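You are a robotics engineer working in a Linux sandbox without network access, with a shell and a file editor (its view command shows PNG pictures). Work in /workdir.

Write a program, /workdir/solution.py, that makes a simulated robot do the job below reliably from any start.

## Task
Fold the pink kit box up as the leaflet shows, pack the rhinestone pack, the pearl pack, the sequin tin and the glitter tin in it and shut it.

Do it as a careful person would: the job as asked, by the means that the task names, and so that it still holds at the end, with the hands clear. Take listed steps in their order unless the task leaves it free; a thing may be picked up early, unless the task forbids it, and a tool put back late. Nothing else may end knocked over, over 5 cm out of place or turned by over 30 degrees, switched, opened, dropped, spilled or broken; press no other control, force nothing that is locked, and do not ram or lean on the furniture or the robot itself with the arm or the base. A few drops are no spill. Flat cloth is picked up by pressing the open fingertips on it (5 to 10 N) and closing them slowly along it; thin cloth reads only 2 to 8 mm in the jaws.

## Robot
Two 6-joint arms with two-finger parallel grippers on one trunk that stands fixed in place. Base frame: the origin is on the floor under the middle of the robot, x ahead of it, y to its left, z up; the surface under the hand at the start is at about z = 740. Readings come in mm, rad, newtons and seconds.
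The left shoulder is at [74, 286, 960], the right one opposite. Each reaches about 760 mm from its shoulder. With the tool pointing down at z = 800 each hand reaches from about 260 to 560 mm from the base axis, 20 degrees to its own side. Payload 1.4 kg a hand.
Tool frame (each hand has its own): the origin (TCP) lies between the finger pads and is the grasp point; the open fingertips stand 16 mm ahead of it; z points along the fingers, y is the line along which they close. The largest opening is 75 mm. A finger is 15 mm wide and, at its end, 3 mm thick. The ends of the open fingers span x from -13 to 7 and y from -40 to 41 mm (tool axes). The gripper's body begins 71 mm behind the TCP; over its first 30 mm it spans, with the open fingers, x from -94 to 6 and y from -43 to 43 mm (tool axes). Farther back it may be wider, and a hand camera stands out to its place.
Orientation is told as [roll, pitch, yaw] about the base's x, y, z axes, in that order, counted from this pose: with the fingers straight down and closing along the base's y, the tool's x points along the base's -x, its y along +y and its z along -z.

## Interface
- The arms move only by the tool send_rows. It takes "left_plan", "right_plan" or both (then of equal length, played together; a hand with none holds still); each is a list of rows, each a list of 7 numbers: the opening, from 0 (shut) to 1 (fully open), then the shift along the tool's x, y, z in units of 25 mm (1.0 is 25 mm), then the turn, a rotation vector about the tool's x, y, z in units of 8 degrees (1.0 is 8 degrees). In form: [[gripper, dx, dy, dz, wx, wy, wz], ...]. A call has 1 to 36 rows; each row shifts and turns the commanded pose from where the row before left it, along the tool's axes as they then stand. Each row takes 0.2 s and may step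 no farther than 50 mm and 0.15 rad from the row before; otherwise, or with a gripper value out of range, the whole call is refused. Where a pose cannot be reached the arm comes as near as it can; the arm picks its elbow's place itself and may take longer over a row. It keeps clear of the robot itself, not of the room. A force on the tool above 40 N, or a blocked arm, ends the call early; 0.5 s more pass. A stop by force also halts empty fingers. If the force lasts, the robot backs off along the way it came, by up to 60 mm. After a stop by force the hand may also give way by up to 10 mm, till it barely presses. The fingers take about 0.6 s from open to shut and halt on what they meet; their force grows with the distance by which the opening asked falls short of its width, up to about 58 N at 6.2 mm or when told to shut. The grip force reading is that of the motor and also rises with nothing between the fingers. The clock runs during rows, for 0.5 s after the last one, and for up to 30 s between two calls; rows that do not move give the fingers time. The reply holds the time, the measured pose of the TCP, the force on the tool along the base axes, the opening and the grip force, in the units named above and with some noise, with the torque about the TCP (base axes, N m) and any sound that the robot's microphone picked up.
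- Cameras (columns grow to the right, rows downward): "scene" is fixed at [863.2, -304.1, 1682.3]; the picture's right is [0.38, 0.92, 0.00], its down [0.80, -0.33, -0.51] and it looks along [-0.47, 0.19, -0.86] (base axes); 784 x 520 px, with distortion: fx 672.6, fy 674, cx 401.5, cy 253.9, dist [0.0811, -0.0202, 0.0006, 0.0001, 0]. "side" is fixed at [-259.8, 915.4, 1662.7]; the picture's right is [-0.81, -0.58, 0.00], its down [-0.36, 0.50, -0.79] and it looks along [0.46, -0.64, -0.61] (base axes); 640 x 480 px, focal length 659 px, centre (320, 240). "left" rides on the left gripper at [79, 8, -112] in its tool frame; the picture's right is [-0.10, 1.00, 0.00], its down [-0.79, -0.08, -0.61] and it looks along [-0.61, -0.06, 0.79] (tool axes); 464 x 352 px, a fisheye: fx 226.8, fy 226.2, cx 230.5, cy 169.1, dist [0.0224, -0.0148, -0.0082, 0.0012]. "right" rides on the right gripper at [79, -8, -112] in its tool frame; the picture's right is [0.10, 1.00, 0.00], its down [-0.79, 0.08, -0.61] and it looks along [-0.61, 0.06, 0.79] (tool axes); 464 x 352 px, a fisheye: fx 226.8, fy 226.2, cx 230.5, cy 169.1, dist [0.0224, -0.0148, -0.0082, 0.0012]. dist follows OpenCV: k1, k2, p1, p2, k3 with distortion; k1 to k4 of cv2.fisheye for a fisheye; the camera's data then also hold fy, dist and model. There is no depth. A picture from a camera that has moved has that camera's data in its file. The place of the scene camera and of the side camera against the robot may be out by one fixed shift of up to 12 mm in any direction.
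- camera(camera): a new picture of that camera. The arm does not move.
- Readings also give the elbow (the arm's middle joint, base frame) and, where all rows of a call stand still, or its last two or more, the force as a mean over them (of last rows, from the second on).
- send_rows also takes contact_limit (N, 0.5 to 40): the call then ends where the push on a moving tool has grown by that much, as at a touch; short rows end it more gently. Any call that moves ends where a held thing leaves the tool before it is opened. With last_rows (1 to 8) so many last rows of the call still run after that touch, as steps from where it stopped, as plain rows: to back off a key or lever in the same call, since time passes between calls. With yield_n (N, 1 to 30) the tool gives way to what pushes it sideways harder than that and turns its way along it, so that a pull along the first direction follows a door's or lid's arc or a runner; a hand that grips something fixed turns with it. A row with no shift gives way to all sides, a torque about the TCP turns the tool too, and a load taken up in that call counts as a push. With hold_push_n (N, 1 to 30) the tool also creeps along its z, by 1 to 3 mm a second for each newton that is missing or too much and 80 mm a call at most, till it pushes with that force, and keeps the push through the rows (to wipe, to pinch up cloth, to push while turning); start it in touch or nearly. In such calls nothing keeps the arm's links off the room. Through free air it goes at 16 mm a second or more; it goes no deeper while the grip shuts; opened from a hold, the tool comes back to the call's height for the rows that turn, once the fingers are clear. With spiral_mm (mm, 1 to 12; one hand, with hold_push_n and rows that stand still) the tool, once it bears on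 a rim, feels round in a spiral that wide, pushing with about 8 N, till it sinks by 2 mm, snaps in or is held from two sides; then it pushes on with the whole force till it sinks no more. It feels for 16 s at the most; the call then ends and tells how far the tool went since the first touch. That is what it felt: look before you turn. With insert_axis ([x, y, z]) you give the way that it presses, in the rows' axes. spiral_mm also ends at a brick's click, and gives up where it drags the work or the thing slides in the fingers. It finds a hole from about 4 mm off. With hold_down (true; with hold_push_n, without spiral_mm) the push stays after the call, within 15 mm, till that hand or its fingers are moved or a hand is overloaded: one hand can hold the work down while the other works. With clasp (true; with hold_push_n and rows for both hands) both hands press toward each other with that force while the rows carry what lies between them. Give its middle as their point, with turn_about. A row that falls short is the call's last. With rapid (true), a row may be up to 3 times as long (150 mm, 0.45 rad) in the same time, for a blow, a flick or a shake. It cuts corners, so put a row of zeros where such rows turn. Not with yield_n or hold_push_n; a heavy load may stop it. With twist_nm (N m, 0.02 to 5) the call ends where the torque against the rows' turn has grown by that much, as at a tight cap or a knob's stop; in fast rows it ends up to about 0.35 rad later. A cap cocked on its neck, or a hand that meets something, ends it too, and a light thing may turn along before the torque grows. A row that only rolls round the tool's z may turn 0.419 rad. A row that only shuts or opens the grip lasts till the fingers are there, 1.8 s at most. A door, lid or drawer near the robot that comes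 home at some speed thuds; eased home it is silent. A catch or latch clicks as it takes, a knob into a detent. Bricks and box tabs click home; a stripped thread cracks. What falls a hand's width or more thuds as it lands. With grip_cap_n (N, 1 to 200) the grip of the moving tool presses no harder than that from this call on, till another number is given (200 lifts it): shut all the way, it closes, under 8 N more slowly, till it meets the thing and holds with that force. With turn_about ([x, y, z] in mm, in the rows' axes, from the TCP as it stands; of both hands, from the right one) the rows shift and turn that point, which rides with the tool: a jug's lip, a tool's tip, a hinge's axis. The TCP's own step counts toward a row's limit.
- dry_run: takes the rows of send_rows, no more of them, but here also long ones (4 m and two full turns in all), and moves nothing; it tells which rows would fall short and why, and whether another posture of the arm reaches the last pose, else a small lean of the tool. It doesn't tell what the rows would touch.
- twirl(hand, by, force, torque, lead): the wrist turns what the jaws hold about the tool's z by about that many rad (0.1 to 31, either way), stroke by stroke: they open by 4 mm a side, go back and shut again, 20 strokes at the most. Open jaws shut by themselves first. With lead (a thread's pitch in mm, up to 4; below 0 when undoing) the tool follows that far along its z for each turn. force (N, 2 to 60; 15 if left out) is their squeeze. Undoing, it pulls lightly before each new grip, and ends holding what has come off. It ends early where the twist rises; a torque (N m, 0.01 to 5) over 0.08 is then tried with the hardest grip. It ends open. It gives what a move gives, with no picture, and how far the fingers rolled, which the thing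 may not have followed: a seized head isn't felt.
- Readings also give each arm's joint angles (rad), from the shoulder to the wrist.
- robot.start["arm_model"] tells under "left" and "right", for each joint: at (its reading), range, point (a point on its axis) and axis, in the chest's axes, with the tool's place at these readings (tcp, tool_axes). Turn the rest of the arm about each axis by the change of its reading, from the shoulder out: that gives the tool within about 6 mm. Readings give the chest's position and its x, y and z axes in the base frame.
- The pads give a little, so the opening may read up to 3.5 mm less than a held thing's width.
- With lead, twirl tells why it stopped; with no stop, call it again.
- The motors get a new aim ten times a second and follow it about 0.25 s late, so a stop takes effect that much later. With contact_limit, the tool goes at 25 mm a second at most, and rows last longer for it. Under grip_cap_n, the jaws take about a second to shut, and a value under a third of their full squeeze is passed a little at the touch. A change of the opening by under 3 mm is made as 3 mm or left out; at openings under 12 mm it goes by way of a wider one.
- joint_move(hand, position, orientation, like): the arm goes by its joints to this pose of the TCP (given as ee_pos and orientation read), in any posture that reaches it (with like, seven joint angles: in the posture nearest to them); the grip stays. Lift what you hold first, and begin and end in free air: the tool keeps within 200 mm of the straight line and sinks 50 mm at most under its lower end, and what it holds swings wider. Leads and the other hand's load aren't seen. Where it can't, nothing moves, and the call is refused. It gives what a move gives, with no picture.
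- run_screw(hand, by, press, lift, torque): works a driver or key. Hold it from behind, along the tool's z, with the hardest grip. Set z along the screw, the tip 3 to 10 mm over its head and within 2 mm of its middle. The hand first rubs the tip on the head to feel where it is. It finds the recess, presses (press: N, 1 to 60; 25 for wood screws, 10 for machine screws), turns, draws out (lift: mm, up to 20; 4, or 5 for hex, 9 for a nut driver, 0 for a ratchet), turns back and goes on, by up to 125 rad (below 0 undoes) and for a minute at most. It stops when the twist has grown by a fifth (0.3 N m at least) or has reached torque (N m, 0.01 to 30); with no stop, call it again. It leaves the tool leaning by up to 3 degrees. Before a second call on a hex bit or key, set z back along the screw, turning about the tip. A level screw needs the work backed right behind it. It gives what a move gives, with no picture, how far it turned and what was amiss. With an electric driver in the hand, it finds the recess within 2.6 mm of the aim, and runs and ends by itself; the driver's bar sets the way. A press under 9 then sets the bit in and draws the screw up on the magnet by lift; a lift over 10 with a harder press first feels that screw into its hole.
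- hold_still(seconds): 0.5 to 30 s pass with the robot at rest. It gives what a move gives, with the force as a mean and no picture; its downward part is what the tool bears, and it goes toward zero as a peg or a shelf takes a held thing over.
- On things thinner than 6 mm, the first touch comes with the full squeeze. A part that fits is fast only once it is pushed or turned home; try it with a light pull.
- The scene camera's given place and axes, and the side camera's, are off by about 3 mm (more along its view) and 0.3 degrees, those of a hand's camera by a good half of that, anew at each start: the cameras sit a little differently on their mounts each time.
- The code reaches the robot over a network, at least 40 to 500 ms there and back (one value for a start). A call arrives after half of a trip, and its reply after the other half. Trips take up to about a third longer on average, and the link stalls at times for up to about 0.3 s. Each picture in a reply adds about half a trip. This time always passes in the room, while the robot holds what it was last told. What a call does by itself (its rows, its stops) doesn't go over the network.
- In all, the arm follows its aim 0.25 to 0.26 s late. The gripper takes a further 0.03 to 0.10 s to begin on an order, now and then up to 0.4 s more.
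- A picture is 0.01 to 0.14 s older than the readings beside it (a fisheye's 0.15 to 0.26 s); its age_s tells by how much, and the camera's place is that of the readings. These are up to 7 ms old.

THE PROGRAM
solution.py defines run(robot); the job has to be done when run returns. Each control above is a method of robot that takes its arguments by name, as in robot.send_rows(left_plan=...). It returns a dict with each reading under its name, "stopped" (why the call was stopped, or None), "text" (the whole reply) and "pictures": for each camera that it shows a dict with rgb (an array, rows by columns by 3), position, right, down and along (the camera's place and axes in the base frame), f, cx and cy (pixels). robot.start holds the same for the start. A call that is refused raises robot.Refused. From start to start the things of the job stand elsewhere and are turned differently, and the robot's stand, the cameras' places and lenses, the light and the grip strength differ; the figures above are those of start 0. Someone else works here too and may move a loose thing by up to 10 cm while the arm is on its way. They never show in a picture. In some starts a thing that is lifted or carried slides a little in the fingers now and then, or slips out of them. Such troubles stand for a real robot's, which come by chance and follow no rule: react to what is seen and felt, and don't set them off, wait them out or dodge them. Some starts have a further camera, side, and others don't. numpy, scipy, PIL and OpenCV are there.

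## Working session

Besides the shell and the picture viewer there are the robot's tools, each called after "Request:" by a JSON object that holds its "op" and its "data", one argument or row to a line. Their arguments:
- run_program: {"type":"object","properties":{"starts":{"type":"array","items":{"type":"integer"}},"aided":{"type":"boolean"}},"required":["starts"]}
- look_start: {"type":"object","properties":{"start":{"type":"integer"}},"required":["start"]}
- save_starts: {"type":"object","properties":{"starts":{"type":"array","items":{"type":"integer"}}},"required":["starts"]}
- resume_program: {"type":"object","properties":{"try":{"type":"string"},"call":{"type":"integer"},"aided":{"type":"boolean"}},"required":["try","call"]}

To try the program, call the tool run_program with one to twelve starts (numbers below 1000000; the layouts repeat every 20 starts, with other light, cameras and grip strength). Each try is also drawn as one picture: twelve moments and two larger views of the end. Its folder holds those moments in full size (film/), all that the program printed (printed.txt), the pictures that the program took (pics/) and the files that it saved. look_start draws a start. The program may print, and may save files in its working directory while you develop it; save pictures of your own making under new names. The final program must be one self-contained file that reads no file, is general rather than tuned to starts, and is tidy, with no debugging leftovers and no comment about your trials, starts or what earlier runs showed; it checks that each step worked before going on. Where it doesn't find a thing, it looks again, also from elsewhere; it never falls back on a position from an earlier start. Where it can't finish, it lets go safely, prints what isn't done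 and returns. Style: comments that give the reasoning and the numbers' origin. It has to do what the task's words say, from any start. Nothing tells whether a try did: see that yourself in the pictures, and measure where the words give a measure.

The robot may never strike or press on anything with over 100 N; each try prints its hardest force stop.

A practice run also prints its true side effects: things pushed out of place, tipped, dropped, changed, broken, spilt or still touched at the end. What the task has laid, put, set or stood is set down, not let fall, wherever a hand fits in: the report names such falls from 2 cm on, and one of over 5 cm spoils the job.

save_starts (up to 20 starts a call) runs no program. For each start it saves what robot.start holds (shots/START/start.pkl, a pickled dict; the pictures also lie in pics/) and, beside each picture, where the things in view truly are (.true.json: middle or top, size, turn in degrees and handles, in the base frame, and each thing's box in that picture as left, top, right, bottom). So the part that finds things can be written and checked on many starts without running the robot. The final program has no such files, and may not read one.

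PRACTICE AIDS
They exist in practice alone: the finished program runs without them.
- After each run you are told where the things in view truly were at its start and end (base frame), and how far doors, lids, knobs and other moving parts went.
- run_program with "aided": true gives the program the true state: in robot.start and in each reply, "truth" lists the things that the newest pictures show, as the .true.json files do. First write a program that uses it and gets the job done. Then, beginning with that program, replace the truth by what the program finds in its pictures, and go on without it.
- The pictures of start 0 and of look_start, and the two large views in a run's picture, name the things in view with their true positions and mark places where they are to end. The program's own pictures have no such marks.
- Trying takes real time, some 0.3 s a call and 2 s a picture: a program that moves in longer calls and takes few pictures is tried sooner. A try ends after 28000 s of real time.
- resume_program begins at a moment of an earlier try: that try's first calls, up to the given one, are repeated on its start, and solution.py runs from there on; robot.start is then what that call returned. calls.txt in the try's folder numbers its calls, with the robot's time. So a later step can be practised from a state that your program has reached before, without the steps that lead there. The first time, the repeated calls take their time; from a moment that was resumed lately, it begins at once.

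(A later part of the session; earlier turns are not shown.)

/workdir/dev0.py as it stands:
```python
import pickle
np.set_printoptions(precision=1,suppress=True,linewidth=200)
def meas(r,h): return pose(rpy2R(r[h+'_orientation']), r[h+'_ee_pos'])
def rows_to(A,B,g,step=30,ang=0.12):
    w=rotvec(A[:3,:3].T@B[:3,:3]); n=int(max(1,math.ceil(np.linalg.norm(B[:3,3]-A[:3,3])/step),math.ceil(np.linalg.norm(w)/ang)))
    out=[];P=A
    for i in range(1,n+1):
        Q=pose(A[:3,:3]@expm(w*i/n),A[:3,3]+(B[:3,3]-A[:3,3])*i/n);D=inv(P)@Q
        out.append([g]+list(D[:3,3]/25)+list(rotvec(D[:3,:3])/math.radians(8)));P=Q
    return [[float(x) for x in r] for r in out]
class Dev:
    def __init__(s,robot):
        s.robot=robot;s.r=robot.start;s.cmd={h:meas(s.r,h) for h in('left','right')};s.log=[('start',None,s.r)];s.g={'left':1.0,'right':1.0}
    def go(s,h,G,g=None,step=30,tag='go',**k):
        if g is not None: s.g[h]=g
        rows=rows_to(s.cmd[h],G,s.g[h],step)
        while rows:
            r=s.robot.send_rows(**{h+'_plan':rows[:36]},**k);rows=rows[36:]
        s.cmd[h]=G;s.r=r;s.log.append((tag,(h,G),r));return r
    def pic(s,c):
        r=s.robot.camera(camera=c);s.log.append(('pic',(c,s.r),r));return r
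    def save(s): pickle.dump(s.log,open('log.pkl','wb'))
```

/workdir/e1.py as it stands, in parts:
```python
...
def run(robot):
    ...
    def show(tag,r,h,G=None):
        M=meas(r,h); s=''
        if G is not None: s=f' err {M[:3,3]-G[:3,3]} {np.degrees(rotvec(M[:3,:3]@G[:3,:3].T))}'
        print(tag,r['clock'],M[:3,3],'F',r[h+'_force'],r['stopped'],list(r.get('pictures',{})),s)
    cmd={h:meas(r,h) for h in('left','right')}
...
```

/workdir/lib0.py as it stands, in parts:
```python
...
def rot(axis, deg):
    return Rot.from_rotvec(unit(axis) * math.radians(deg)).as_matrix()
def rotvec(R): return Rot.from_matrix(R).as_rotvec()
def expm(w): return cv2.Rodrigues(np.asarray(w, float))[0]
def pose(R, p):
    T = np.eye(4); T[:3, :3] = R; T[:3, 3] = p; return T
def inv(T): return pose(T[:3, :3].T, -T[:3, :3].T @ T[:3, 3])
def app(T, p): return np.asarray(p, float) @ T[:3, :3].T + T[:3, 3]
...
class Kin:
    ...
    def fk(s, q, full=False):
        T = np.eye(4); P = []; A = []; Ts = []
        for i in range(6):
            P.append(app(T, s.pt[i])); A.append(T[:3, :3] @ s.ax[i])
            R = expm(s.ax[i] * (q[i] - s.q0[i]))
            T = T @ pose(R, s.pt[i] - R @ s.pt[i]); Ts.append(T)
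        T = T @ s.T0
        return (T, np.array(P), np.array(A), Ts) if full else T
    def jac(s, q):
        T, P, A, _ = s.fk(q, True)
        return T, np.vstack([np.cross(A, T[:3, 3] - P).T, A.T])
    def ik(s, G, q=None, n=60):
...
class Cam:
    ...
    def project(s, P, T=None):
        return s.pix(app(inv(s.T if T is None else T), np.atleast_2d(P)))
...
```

View /workdir/v/a.png

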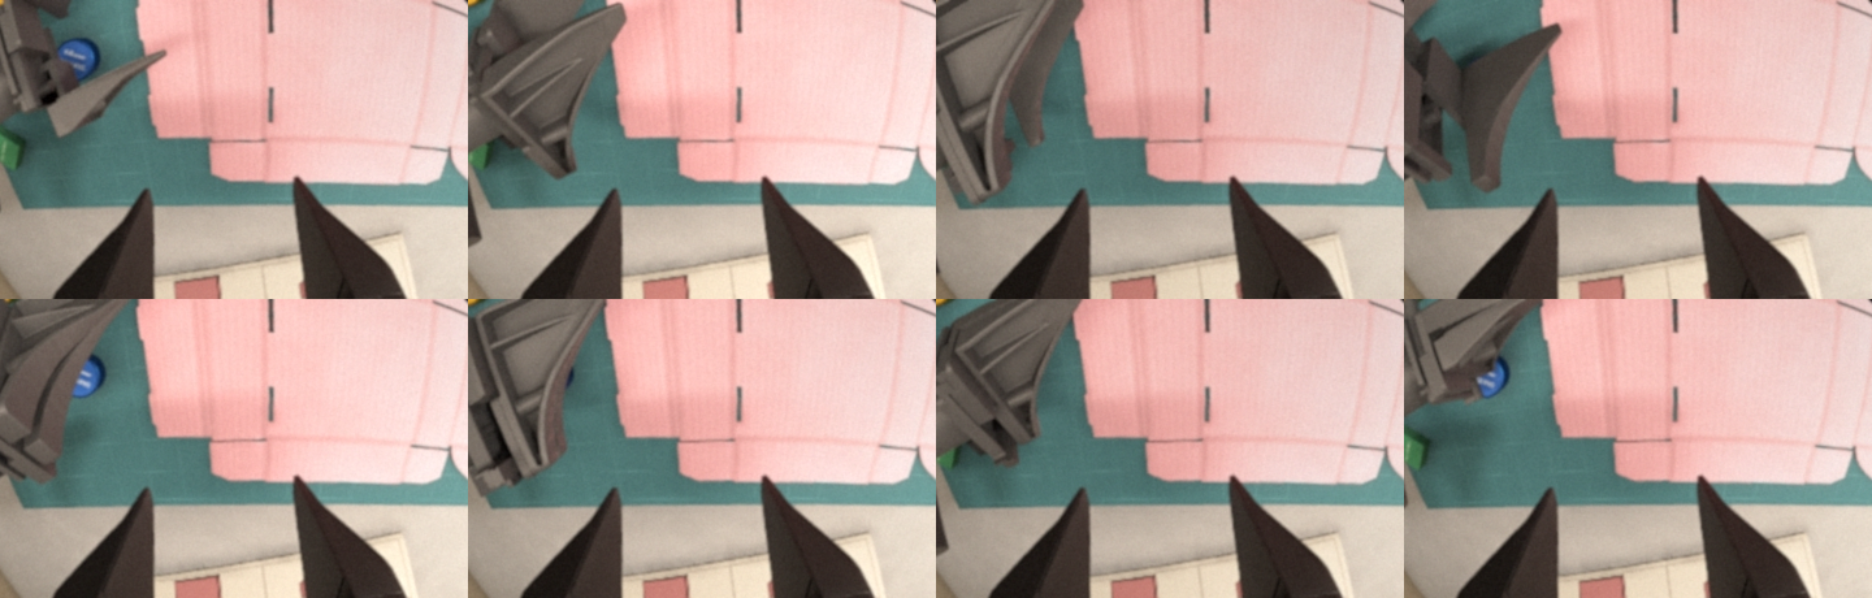

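```bash
cd /workdir; cat > a1.py <<'E'
from lib0 import *
exec(open('dev0.py').read())
np.set_printoptions(precision=2,suppress=True,linewidth=200)
L=pickle.load(open('runs/003_start19/log.pkl','rb'))
k=Kin(L[0][2],'left')
for tag,a,r in L[1:9]:
    h,G=a;q=np.array(r['left_joint angles'])[J];M=meas(r,h)
    qm,_=k.ik(M,q);qc,_=k.ik(G,q);T,Jm=k.jac(q)
    tau=Jm[:3].T@np.array(r['left_force'])/1000+Jm[3:].T@np.array(r['left_torque'])
    print(tag,'fk-meas',(T[:3,3]-M[:3,3]),'dq mrad',(qm-qc)*1000,'tau',tau)
X=[];prev=None
rs=[x for x in L if x[0]=='rest']
# offset of the rebased command
from scipy.optimize import least_squares
def res(x):
    O=pose(expm(x[3:]),x[:3]);return np.concatenate([np.r_[(meas(r,'left')-O@a[1])[:3,3],100*rotvec(meas(r,'left')[:3,:3]@(O@a[1])[:3,:3].T)] for _,a,r in rs[:20]])
x=least_squares(res,np.zeros(6)).x;O=pose(expm(x[3:]),x[:3]);print(x)
for tag,a,r in rs[:20]:
    q=np.array(r['left_joint angles'])[J];M=meas(r,'left');qm,_=k.ik(M,q);qc,_=k.ik(O@a[1],q);T,Jm=k.jac(q)
    tau=Jm[:3].T@np.array(r['left_force'])/1000+Jm[3:].T@np.array(r['left_torque'])
    if prev is not None: print((T[:3,3]-M[:3,3]).round(1),np.sign(qm-prev).astype(int),((qm-qc)*1000).round(0),tau)
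    prev=qm
E
python3 a1.py
```

```text
A fk-meas [-0.04  0.22  0.06] dq mrad [ 2.58 -8.04  2.78  9.89 -1.87  5.56] tau [ 0.16  0.44  1.46  1.14 -0.06 -0.03]
B fk-meas [ 0.09 -0.25 -0.19] dq mrad [-4.22 -5.36  0.25 -3.69 -2.62 -7.21] tau [ 0.29  1.19  1.85  1.41 -0.02 -0.14]
A fk-meas [0.03 0.07 0.05] dq mrad [  4.38  18.83 -13.38  16.56  -1.46   9.26] tau [ 0.09 -0.46 -1.81 -1.38 -0.09  0.14]
B fk-meas [0.29 0.12 0.25] dq mrad [-2.51 -4.08 -2.49 -6.22 -4.11 -6.5 ] tau [-0.13  1.48  2.59  2.15  0.18 -0.28]
A fk-meas [-0.27 -0.22  0.09] dq mrad [  5.26  23.47 -14.88  15.36  -2.12  11.16] tau [-0.05 -0.71 -1.93 -1.37 -0.08  0.17]
B fk-meas [ 0.1  -0.24 -0.03] dq mrad [ -4.27 -13.32  16.62 -12.42  -3.54  -8.26] tau [ 0.27  1.15  2.36  2.07 -0.03 -0.19]
A fk-meas [0.37 0.04 0.02] dq mrad [  2.81  19.63 -15.58  17.95  -1.41   7.7 ] tau [-0.08 -0.4  -1.51 -1.14 -0.05  0.14]
B fk-meas [-0.1 -0.3 -0.1] dq mrad [ -6.24  -5.74   7.67 -10.27  -1.74  -8.23] tau [ 0.19  1.37  2.7   2.36  0.04 -0.27]
[  9.62  14.37 -19.62  -0.01  -0.     0.01]
[0.5 0.2 0. ] [ 1  1 -1  1 -1 -1] [  1. -11.   2.  -8.  -4.   6.] [-0.42  0.8   1.53  1.1   0.07  0.19]
[ 0.2  0.4 -0.2] [-1 -1  1 -1 -1  1] [  3.  17. -15.  23.   9. -20.] [-0.2  -0.   -0.67 -0.48  0.15 -0.1 ]
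[-0.4  0.3 -0.6] [ 1 -1 -1  1  1  1] [  1. -12.  13.  -9.  -7.  -8.] [-0.2   0.37  0.68  0.29  0.02 -0.04]
[-0.3  0.5 -0.3] [-1  1 -1 -1 -1 -1] [  3. -15.  15.   6.   8.  -1.] [ 0.01 -0.13  0.8   0.56  0.09  0.09]
[ 0.1  0.2 -0.2] [ 1 -1  1  1  1 -1] [ -9.   6.  -7.  -9. -11.  -7.] [-0.06 -0.24 -0.79 -0.52  0.04 -0.07]
[-0.1  0.2 -0.3] [ 1  1 -1  1  1  1] [  0. -11.   4.  -5.  -8.  -9.] [-0.17  0.12  0.91  0.74 -0.   -0.02]
[-0.   0.5 -0. ] [-1 -1  1 -1  1  1] [ 11.   6. -12.  18.  -6.   1.] [ 0.5  -0.28 -0.85 -0.47 -0.31  0.09]
[-0.5  0.4 -0.2] [ 1  1 -1  1 -1  1] [ -0. -13.  17. -18.  12.  -5.] [ 0.1   0.07  0.74  0.57  0.07 -0.09]
[ 0.1  0.2 -0.3] [-1  1  1 -1 -1 -1] [  0. -10.   2.  16.  14.   5.] [-0.23  0.15  0.57  0.44  0.17 -0.05]
[-0.   0.5 -0.4] [-1 -1  1 -1  1  1] [12.  6. -4. 11. -3.  0.] [ 0.49 -0.16 -0.99 -0.65 -0.3   0.11]
[-0.   0.3 -0.7] [ 1  1 -1  1 -1 -1] [ -3. -10.  10. -16.  15.   8.] [-0.26  0.55  1.37  0.85  0.09  0.15]
[0.  0.5 0.1] [ 1  1 -1  1 -1  1] [ -1. -14.  13. -12.  14. -11.] [0.15 0.84 1.48 1.11 0.04 0.06]
[0.3 0.4 0. ] [-1 -1  1 -1 -1 -1] [ 8. 14. -3.  8. 13.  6.] [-0.   -0.22 -0.98 -0.75  0.04 -0.1 ]
[0.  0.4 0.1] [-1 -1  1 -1  1  1] [11. 11. -9. -5. -5. -8.] [ 0.11 -0.2  -0.89 -0.66 -0.07 -0.  ]
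[ 0.1  0.6 -0.7] [-1  1 -1  1 -1 -1] [  7.   4. -25.   2.  16.   4.] [0.39 1.3  2.06 1.73 0.05 0.19]
[-0.1 -0.4 -0.4] [ 1 -1  1 -1  1 -1] [ -4.  18. -11.  20. -10.  -0.] [-0.02 -0.12 -0.92 -0.68 -0.04 -0.05]
[0.4 0.4 0.1] [ 1  1 -1  1  1  1] [ -3. -12.   8. -12.  -0. -14.] [ 0.04 -0.13 -0.36 -0.3  -0.03 -0.01]
[-0.5  0.1  0. ] [-1 -1  1 -1 -1 -1] [  6.  14.   7. -11.  14.   6.] [ 0.18  0.18 -0.33 -0.47 -0.01 -0.05]
[0.2 0.1 0. ] [ 1 -1  1 -1  1  1] [ -8.  13. -16.  27. -12. -15.] [-0.01 -0.17 -0.85 -0.53  0.02 -0.07]
```

```bash
cd /workdir; cat > a2.py <<'E'
from lib0 import *
exec(open('dev0.py').read())
from scipy.ndimage import map_coordinates
from scipy.optimize import least_squares
np.set_printoptions(precision=1,suppress=True,linewidth=200)
HALF=[(0,-199),(76,-199),(80,-146.5),None,(84,-143),(122,-143),(132.5,-124),(133.5,-86),(134.5,-86),(134.5,86),(133.5,86),(132.5,124),(122,143),(84,143),None,(80,146),(94,154),(109,172),(121,196),(121,281),(77,298),None,(70,305),(59.5,349),(0,349)]
def outline(step=5):
    P=[];N=[]
    for s in(1,-1):
        for a,b in zip(HALF[:-1],HALF[1:]):
            if a is None or b is None: continue
            a=np.array(a,float);b=np.array(b,float);l=np.linalg.norm(b-a)
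            if l<8: continue
            t=(b-a)/l
            for d in np.arange(3,l-2,step):
                p=a+t*d;P.append([s*p[0],p[1],1.5]);N.append([s*t[1],-t[0],0])
    return np.array(P),np.array(N)
def fit(c,B,T=None):
    P,N=outline();P=app(B,P);N=N@B[:3,:3].T;T=c.T.copy() if T is None else T
    im=cv2.GaussianBlur(c.rgb.astype('f4'),(0,0),0.7)
    for rng in (22,12,6,3,2):
        p=c.project(P,T);t=c.project(P+np.cross([0,0,1],N),T)-p;n=np.column_stack([t[:,1],-t[:,0]]);n/=np.linalg.norm(n,axis=1)[:,None]
        n*=np.sign(((c.project(P+N,T)-p)*n).sum(1))[:,None]
        s=np.arange(-rng-3,rng+3.1,.5);X=p[:,None]+s[None,:,None]*n[:,None]
        pr=np.stack([map_coordinates(im[...,k],[X[...,1],X[...,0]],order=1) for k in range(3)],-1)
        g=pr[:,4:-8,0]-pr[:,8:-4,0];ins=pr[:,:-12];out=pr[:,12:]
        ok=(out[...,1]>out[...,0]+12)&(ins[...,0]>ins[...,1])&(ins[...,0]>130)
        i=np.clip(np.argmax(g*ok,1),1,g.shape[1]-2);a=np.arange(len(i));good=(g*ok)[a,i]>25
        y0,y1,y2=g[a,i-1],g[a,i],g[a,i+1];d=s[6:-6][i]+np.clip(0.5*(y0-y2)/np.minimum(y0-2*y1+y2,-1e-3),-1,1)*.5
        q=(p+n*d[:,None])[good];nn=n[good];PP=P[good]
        if good.sum()<30: return None
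        f=lambda x:((c.project(PP,T@pose(expm(x[3:]/200),x[:3]))-q)*nn).sum(1)
        r=least_squares(f,np.zeros(6),loss='cauchy',f_scale=max(.5,rng/6));T=T@pose(expm(r.x[3:]/200),r.x[:3])
    return T,good.sum(),np.median(np.abs(r.fun))
if __name__=='__main__':
    L=pickle.load(open('runs/003_start19/log.pkl','rb'));B=pose(rot([0,0,1],-.1),[422,192.6,750.5]);out=[]
    v,u=np.meshgrid(np.arange(-220,370,1/3),np.arange(-145,145,1/3));W=app(B,np.column_stack([u.ravel(),v.ravel(),np.full(u.size,1.5)]));acc=0;wt=0
    for tag,a,r in L[37:]:
        if tag!='pic':continue
        c=Cam(r['pictures']['left']);f=fit(c,B)
        if f is None: continue
        T=f[0];M=meas(a[1],'left');E=T@inv(c.T);Mt=E@M
        out.append((a[1],c.T,T,f[1],f[2]))
        print(M[:3,3],np.array(a[1]['left_joint angles'])[J],f[1],round(f[2],2),'dTCP',Mt[:3,3]-M[:3,3],'rot',np.degrees(rotvec(E[:3,:3])))
        if f[2]<.5:
            px=c.project(W,T).astype('f4');im=cv2.remap(c.rgb,px[:,0].reshape(u.shape),px[:,1].reshape(u.shape),cv2.INTER_CUBIC)
            d=np.linalg.norm(W-T[:3,3],axis=1);m=cv2.erode((c.rgb.max(2)>95).astype('u1'),np.ones((7,7)))|0;m[230:]=0
            w=cv2.remap(m.astype('f4'),px[:,0].reshape(u.shape),px[:,1].reshape(u.shape),cv2.INTER_LINEAR)*((200/d)**4*((T[2,3]-752)/d)**6).reshape(u.shape)
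            acc=acc+im*w[...,None];wt=wt+w
    pickle.dump(out,open('cal19.pkl','wb'))
    im=(acc/(wt[...,None]+1e-9)).astype('u1');cv2.imwrite('v/ortho.png',im[...,::-1])
    for x in range(-200,360,20): cv2.line(im,(int((x+220)*3),430),(int((x+220)*3),440),(0,0,0));cv2.putText(im,str(x),(int((x+220)*3)-12,455),0,.4,(0,0,0))
    cv2.imwrite('v/a.png',im[...,::-1])
E
python3 a2.py
```

```text
[463.   62.9 922.6] [0.5 1.  0.7 1.4 1.6 0.5] 134 0.22 dTCP [ 2.8 11.6  2.9] rot [-0.7  4.7  2.8]Traceback (most recent call last):
  File "/workdir/a2.py", line 40, in <module>
    c=Cam(r['pictures']['left']);f=fit(c,B)
          ~~~~~~~~~~~~~^^^^^^^^
KeyError: 'left'
```

View /workdir/v/a.png

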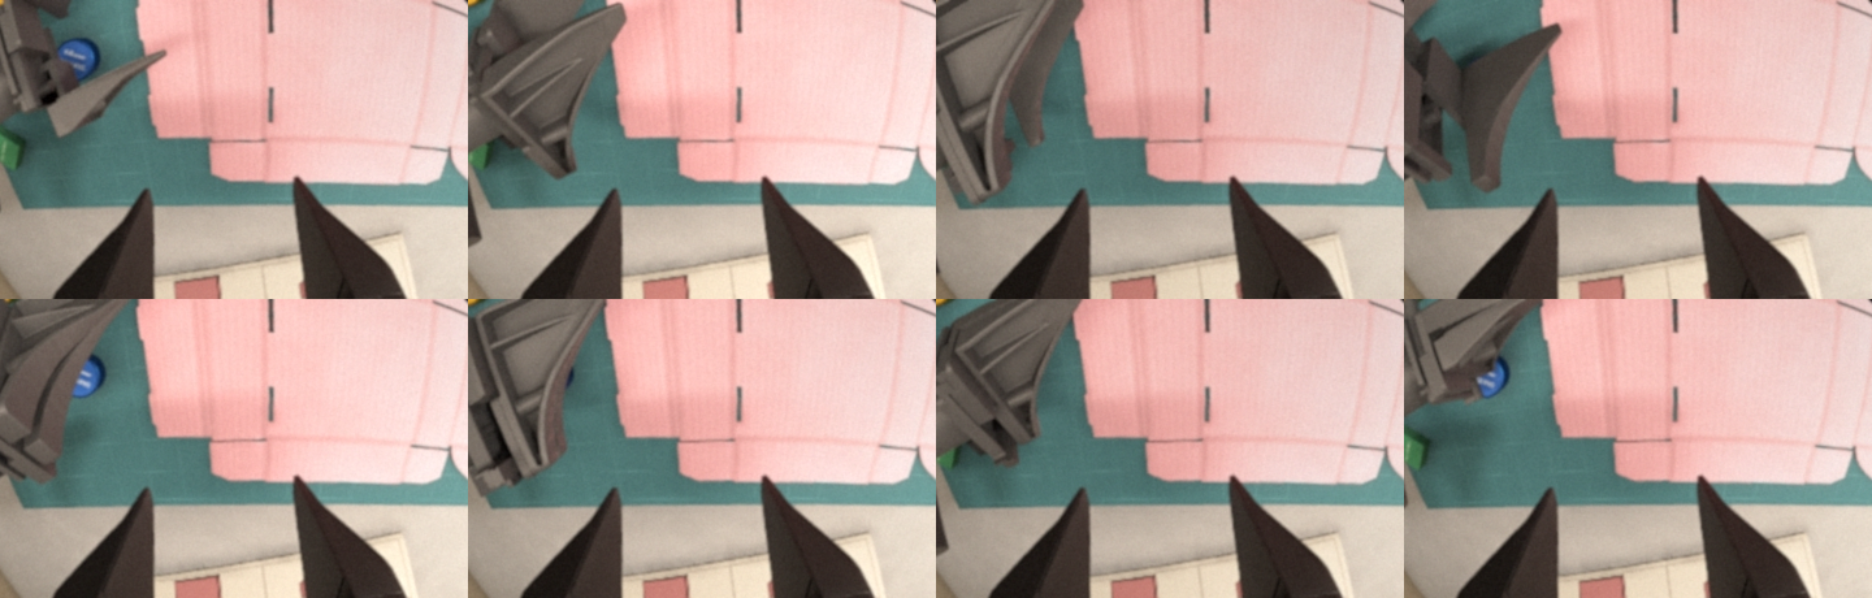

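```bash
cd /workdir; sed -i "s/if tag!='pic':continue/if tag!='pic' or a[0]!='left':continue/" a2.py; python3 a2.py | head -30
```

```text
[463.   62.9 922.6] [0.5 1.  0.7 1.4 1.6 0.5] 134 0.22 dTCP [ 2.8 11.6  2.9] rot [-0.7  4.7  2.8]
[463.1  62.9 922.8] [0.5 1.  0.7 1.4 1.6 0.5] 137 0.14 dTCP [-2.4  8.8 -4.5] rot [-0.1  2.2  3.2]
[416.3 405.6 827. ] [-0.3  0.3  2.1  0.3  1.6  0.3] 128 0.21 dTCP [ 0.6 -6.3 -7. ] rot [-4.8  3.1  1.3]
[501.6 232.  870. ] [ 0.2  0.8  1.2  1.1  1.6 -0.9] 155 0.13 dTCP [-2.1  7.9 -1.1] rot [-2.1  4.   2.7]
[368.2 354.9 837.4] [-0.3  0.1  2.3  0.3  1.1 -0.6] 226 0.24 dTCP [-2.4 -5.8 -4.4] rot [-4.7  3.6  1.6]
[336.1 185.5 885.8] [ 0.7  0.1  2.2  0.6  2.1 -0. ] 185 0.16 dTCP [-1.1 12.9 -6.2] rot [-0.9  3.7  1.8]
[528.9 335.  865.9] [ 0.   0.4  2.   0.1  1.6 -0.6] 114 0.11 dTCP [-8.1 -0.7 -7.4] rot [-2.7  3.7  1.7]
[298.4 269.4 856.7] [ 0.4 -0.2  2.6  0.4  1.7 -0.7] 157 0.19 dTCP [-2.2  7.2 -7.3] rot [-2.2  4.1  2. ]
[439.1 184.5 897.9] [0.4 0.5 1.6 0.9 1.9 0.2] 183 0.18 dTCP [-4.6  8.7 -2.7] rot [-1.7  3.6  2.3]
[322.2 360.1 878.5] [-0.  -0.1  2.4  0.4  2.   0.3] 183 0.24 dTCP [-1.2 -4.3 -6.4] rot [-3.9  3.5  0.9]
[335.5 130.  895.9] [0.4 0.3 1.8 1.  1.5 0.9] 210 0.2 dTCP [2.  7.7 4.7] rot [-0.9  4.2  2.5]
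[354.5 107.2 878.1] [0.4 0.4 1.8 0.9 1.4 0.6] 168 0.28 dTCP [ 0.4 10.2  4. ] rot [-0.9  4.8  2.4]
[338.2 302.6 889.5] [ 0.1 -0.2  2.4  0.5  1.9  0.6] 186 0.19 dTCP [-0.5 -2.6 -7.3] rot [-3.3  3.8  1.3]
[518.6 241.6 873.5] [ 0.3  0.5  1.7  0.5  1.8 -0.9] 100 0.13 dTCP [-4.6  8.7 -6.5] rot [-2.2  3.4  1.7]
[503.2 125.7 896.8] [ 0.3  0.8  1.1  1.1  1.2 -0.6] 116 0.14 dTCP [-0.7 14.5 -1.3] rot [-2.2  5.2  1.9]
[461.9 158.8 845.6] [ 0.3  0.6  1.6  0.8  1.1 -0.9] 135 0.12 dTCP [-3.1  9.5 -1.1] rot [-1.8  5.1  2. ]
[315.1 300.8 847.5] [-0.1  0.1  2.2  0.6  1.5  0.1] 240 0.2 dTCP [-1.3 -2.8  0.8] rot [-3.5  3.7  1.9]
[513.8 305.1 895. ] [-0.1  1.   0.8  1.4  1.2 -0.7] 175 0.23 dTCP [-4.5  1.2  3.5] rot [-2.8  3.6  2.8]
[541.2 181.6 830.6] [ 0.2  0.7  1.6  0.4  1.4 -0.7] 97 0.18 dTCP [-3.2 10.5 -8.1] rot [-2.5  4.9  1.6]
[469.1 144.8 852.1] [ 0.3  0.8  1.3  1.   1.5 -0.1] 137 0.24 dTCP [-2.3 11.1  1.6] rot [-1.8  4.4  2.5]
[435.  370.9 875.8] [-0.2  0.5  1.6  0.9  1.3 -0.8] 211 0.18 dTCP [-2.8 -1.3 -2. ] rot [-4.2  3.4  2.4]
[312.5 168.  838.2] [ 0.5  0.   2.4  0.3  1.6 -0.1] 171 0.16 dTCP [-2.4 11.1 -5.8] rot [-1.4  4.6  1.6]
[464.3 263.9 822.4] [-0.1  0.5  1.9  0.4  1.  -0.4] 157 0.21 dTCP [-6.4 -1.2 -0. ] rot [-3.4  4.   1.9]
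[415.6 350.8 835.6] [-0.3  0.4  1.9  0.6  1.2 -0.1] 171 0.16 dTCP [-1.  -4.3 -0.1] rot [-4.7  3.6  1.8]
[536.8 230.1 844.2] [0.3 0.7 1.4 0.7 2.1 0.7] 130 0.15 dTCP [-2.9  5.  -6.6] rot [-2.3  3.1  1.9]
[336.3 225.8 830.4] [0.5 0.5 1.9 0.9 2.1 1. ] 178 0.24 dTCP [0.7 7.6 0.1] rot [-1.4  3.1  2.7]
[439.4 322.5 857.7] [ 0.1  0.3  2.1  0.2  1.8 -0.5] 121 0.17 dTCP [-6.5 -0.6 -8.4] rot [-2.9  3.4  1.9]
[335.6 418.4 886.6] [-0.4  0.3  1.9  1.   1.4 -0.9] 245 0.17 dTCP [ 2.5 -4.6 -0.4] rot [-4.4  2.8  2.4]
[386.  265.4 815.6] [ 0.   0.7  1.6  1.   1.4 -0.2] 174 0.25 dTCP [1.7 3.7 5.4] rot [-2.4  3.7  3. ]
[477.  244.1 827.5] [ 0.2  0.4  2.2 -0.   1.8  0.5] 130 0.12 dTCP [ -3.7   1.9 -10.9] rot [-2.9  3.6  1.4]
```

```bash
cd /workdir; cat > a3.py <<'E'
from lib0 import *
exec(open('dev0.py').read())
from scipy.optimize import least_squares
np.set_printoptions(precision=2,suppress=True,linewidth=200)
L=pickle.load(open('runs/003_start19/log.pkl','rb'));k=Kin(L[0][2],'left')
C=pickle.load(open('cal19.pkl','rb'))[1:]
Q=[];TC=[];TT=[];RD=[]
for r,Tc,Tt,n,e in C:
    q=np.array(r['left_joint angles'])[J];Q.append(q);TC.append(inv(k.fk(q))@Tc);TT.append(Tt);RD.append(Tc)
Q=np.array(Q);S=np.sign(np.diff(Q,axis=0,prepend=Q[:1]));print(len(Q));X=TC[3];print(X, np.std([t[:3,3] for t in TC],0))
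TIP=inv(X)
def grav(q):
    T,P,A,Ts=k.fk(q,True);pts=[(P[1]+P[2])/2,(P[2]+P[3])/2,P[4],app(T,[-40,0,-90])];ms=[1.4,1.0,.8,.9];first=[1,2,3,5]
    return np.array([sum(m*9.81*np.cross(p-P[i],[0,0,-1])@A[i]/1000 for p,m,f in zip(pts,ms,first) if i<=f) for i in range(6)])
G=np.array([grav(q) for q in Q])
def model(x,i,use):
    x=x.reshape(-1,6);d=x[0]+use[0]*x[1]*(Q[i]-Q.mean(0))+use[1]*x[2]*G[i]+use[2]*x[3]*S[i]+use[5]*x[6]*np.tanh(G[i]/.05)+use[6]*x[7]*(Q[i]-Q.mean(0))**2
    return pose(expm(use[3]*x[4,3:]),use[3]*x[4,:3]*300)@k.fk(Q[i]+d)@pose(expm(use[4]*x[5,3:]),use[4]*x[5,:3]*300)@TC[i]
for use in([0,0,0,0,0,0,0],[0,0,0,1,1,0,0],[1,0,0,0,0,0,0],[0,1,0,1,1,0,0],[0,0,1,1,1,0,0],[1,0,0,1,1,0,0],[1,1,0,1,1,0,0],[1,1,1,1,1,0,0],[1,1,0,1,1,1,0],[1,1,1,1,1,1,1]):
    def f(x,full=False):
        e=np.array([np.r_[((model(x,i,use)@TIP)-(TT[i]@TIP))[:3,3],150*rotvec(model(x,i,use)[:3,:3]@TT[i][:3,:3].T)] for i in range(len(Q))])
        return e if full else np.r_[e.ravel(),x*10]
    r=least_squares(f,np.zeros(48),loss='soft_l1');print(use,np.sqrt((f(r.x,True)**2).mean(0)))
    if sum(use)>=5 or use==[1,0,0,1,1,0,0]: print(np.degrees(r.x.reshape(-1,6))[[0]+[i+1 for i in range(7) if use[i]]])
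E
python3 a3.py
```

```text
44
[[  -0.1    -0.79   -0.61   78.88]
 [   1.     -0.08   -0.06    7.13]
 [  -0.     -0.61    0.79 -113.12]
 [   0.      0.      0.      1.  ]] [0.33 0.4  0.21]
[0, 0, 0, 0, 0, 0, 0] [3.52 5.44 3.26 1.14 1.54 0.99]
[0, 0, 0, 1, 1, 0, 0] [1.88 1.61 1.82 0.86 1.11 0.83]
[1, 0, 0, 0, 0, 0, 0] [2.3  2.93 1.98 1.35 1.53 1.9 ]
[0, 1, 0, 1, 1, 0, 0] [1.58 1.55 1.68 0.76 1.35 0.84]
[0, 0, 1, 1, 1, 0, 0] [1.64 1.26 1.66 0.79 1.07 0.82]
[1, 0, 0, 1, 1, 0, 0] [1.42 1.48 1.62 0.78 1.18 0.85]
[[-1.94 -0.03  0.2   4.03 -2.26  1.  ]
 [-0.57  0.03 -0.46 -0.85 -0.13 -0.17]
 [ 3.49 -0.69 -1.07 -0.61 -0.54 -1.3 ]
 [ 0.27 -0.08 -0.86 -0.   -0.04 -0.99]]
[1, 1, 0, 1, 1, 0, 0] [1.43 1.49 1.55 0.78 1.19 0.84]
[1, 1, 1, 1, 1, 0, 0] [1.39 1.28 1.37 0.73 1.22 0.81]
[[-1.95  2.11 -0.09  3.33 -2.24  1.03]
 [-0.06  1.82 -0.54 -0.62  0.74 -0.05]
 [ 0.   -0.23  0.14  0.04  1.31 -1.71]
 [-0.2  -0.14 -0.05 -0.03 -0.07 -0.09]
 [ 3.58 -0.7  -0.63 -0.62 -0.54 -1.37]
 [ 0.28 -0.06 -0.97  0.01 -0.05 -1.02]]
[1, 1, 0, 1, 1, 1, 0] [1.42 1.47 1.53 0.79 1.17 0.86]
[[-1.92  0.73 -0.12  3.82 -2.28  1.  ]
 [-0.54  1.33 -0.55 -1.07  0.31 -0.18]
 [ 0.   -0.18  0.12 -0.29  0.33 -0.  ]
 [ 3.4  -0.7  -0.89 -0.6  -0.48 -1.27]
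 [ 0.31 -0.07 -0.88  0.01 -0.02 -0.99]
 [-0.    0.73 -0.12  0.18  0.09 -0.16]]
[1, 1, 1, 1, 1, 1, 1] [1.38 1.22 1.35 0.74 1.16 0.88]
[[-1.89  0.46  0.26  3.5  -2.22  1.02]
 [-0.17  0.71 -0.61 -0.82  1.45 -0.1 ]
 [ 0.   -0.1  -0.   -0.1   2.05 -0.  ]
 [-0.2  -0.14 -0.07 -0.03 -0.07 -0.09]
 [ 3.45 -0.8  -0.89 -0.64 -0.53 -1.35]
 [ 0.3  -0.06 -1.08  0.01  0.02 -1.01]
 [-0.    0.46  0.26  0.15  0.08 -0.42]
 [-0.55  0.4   0.03 -0.24 -0.22 -0.03]]
```

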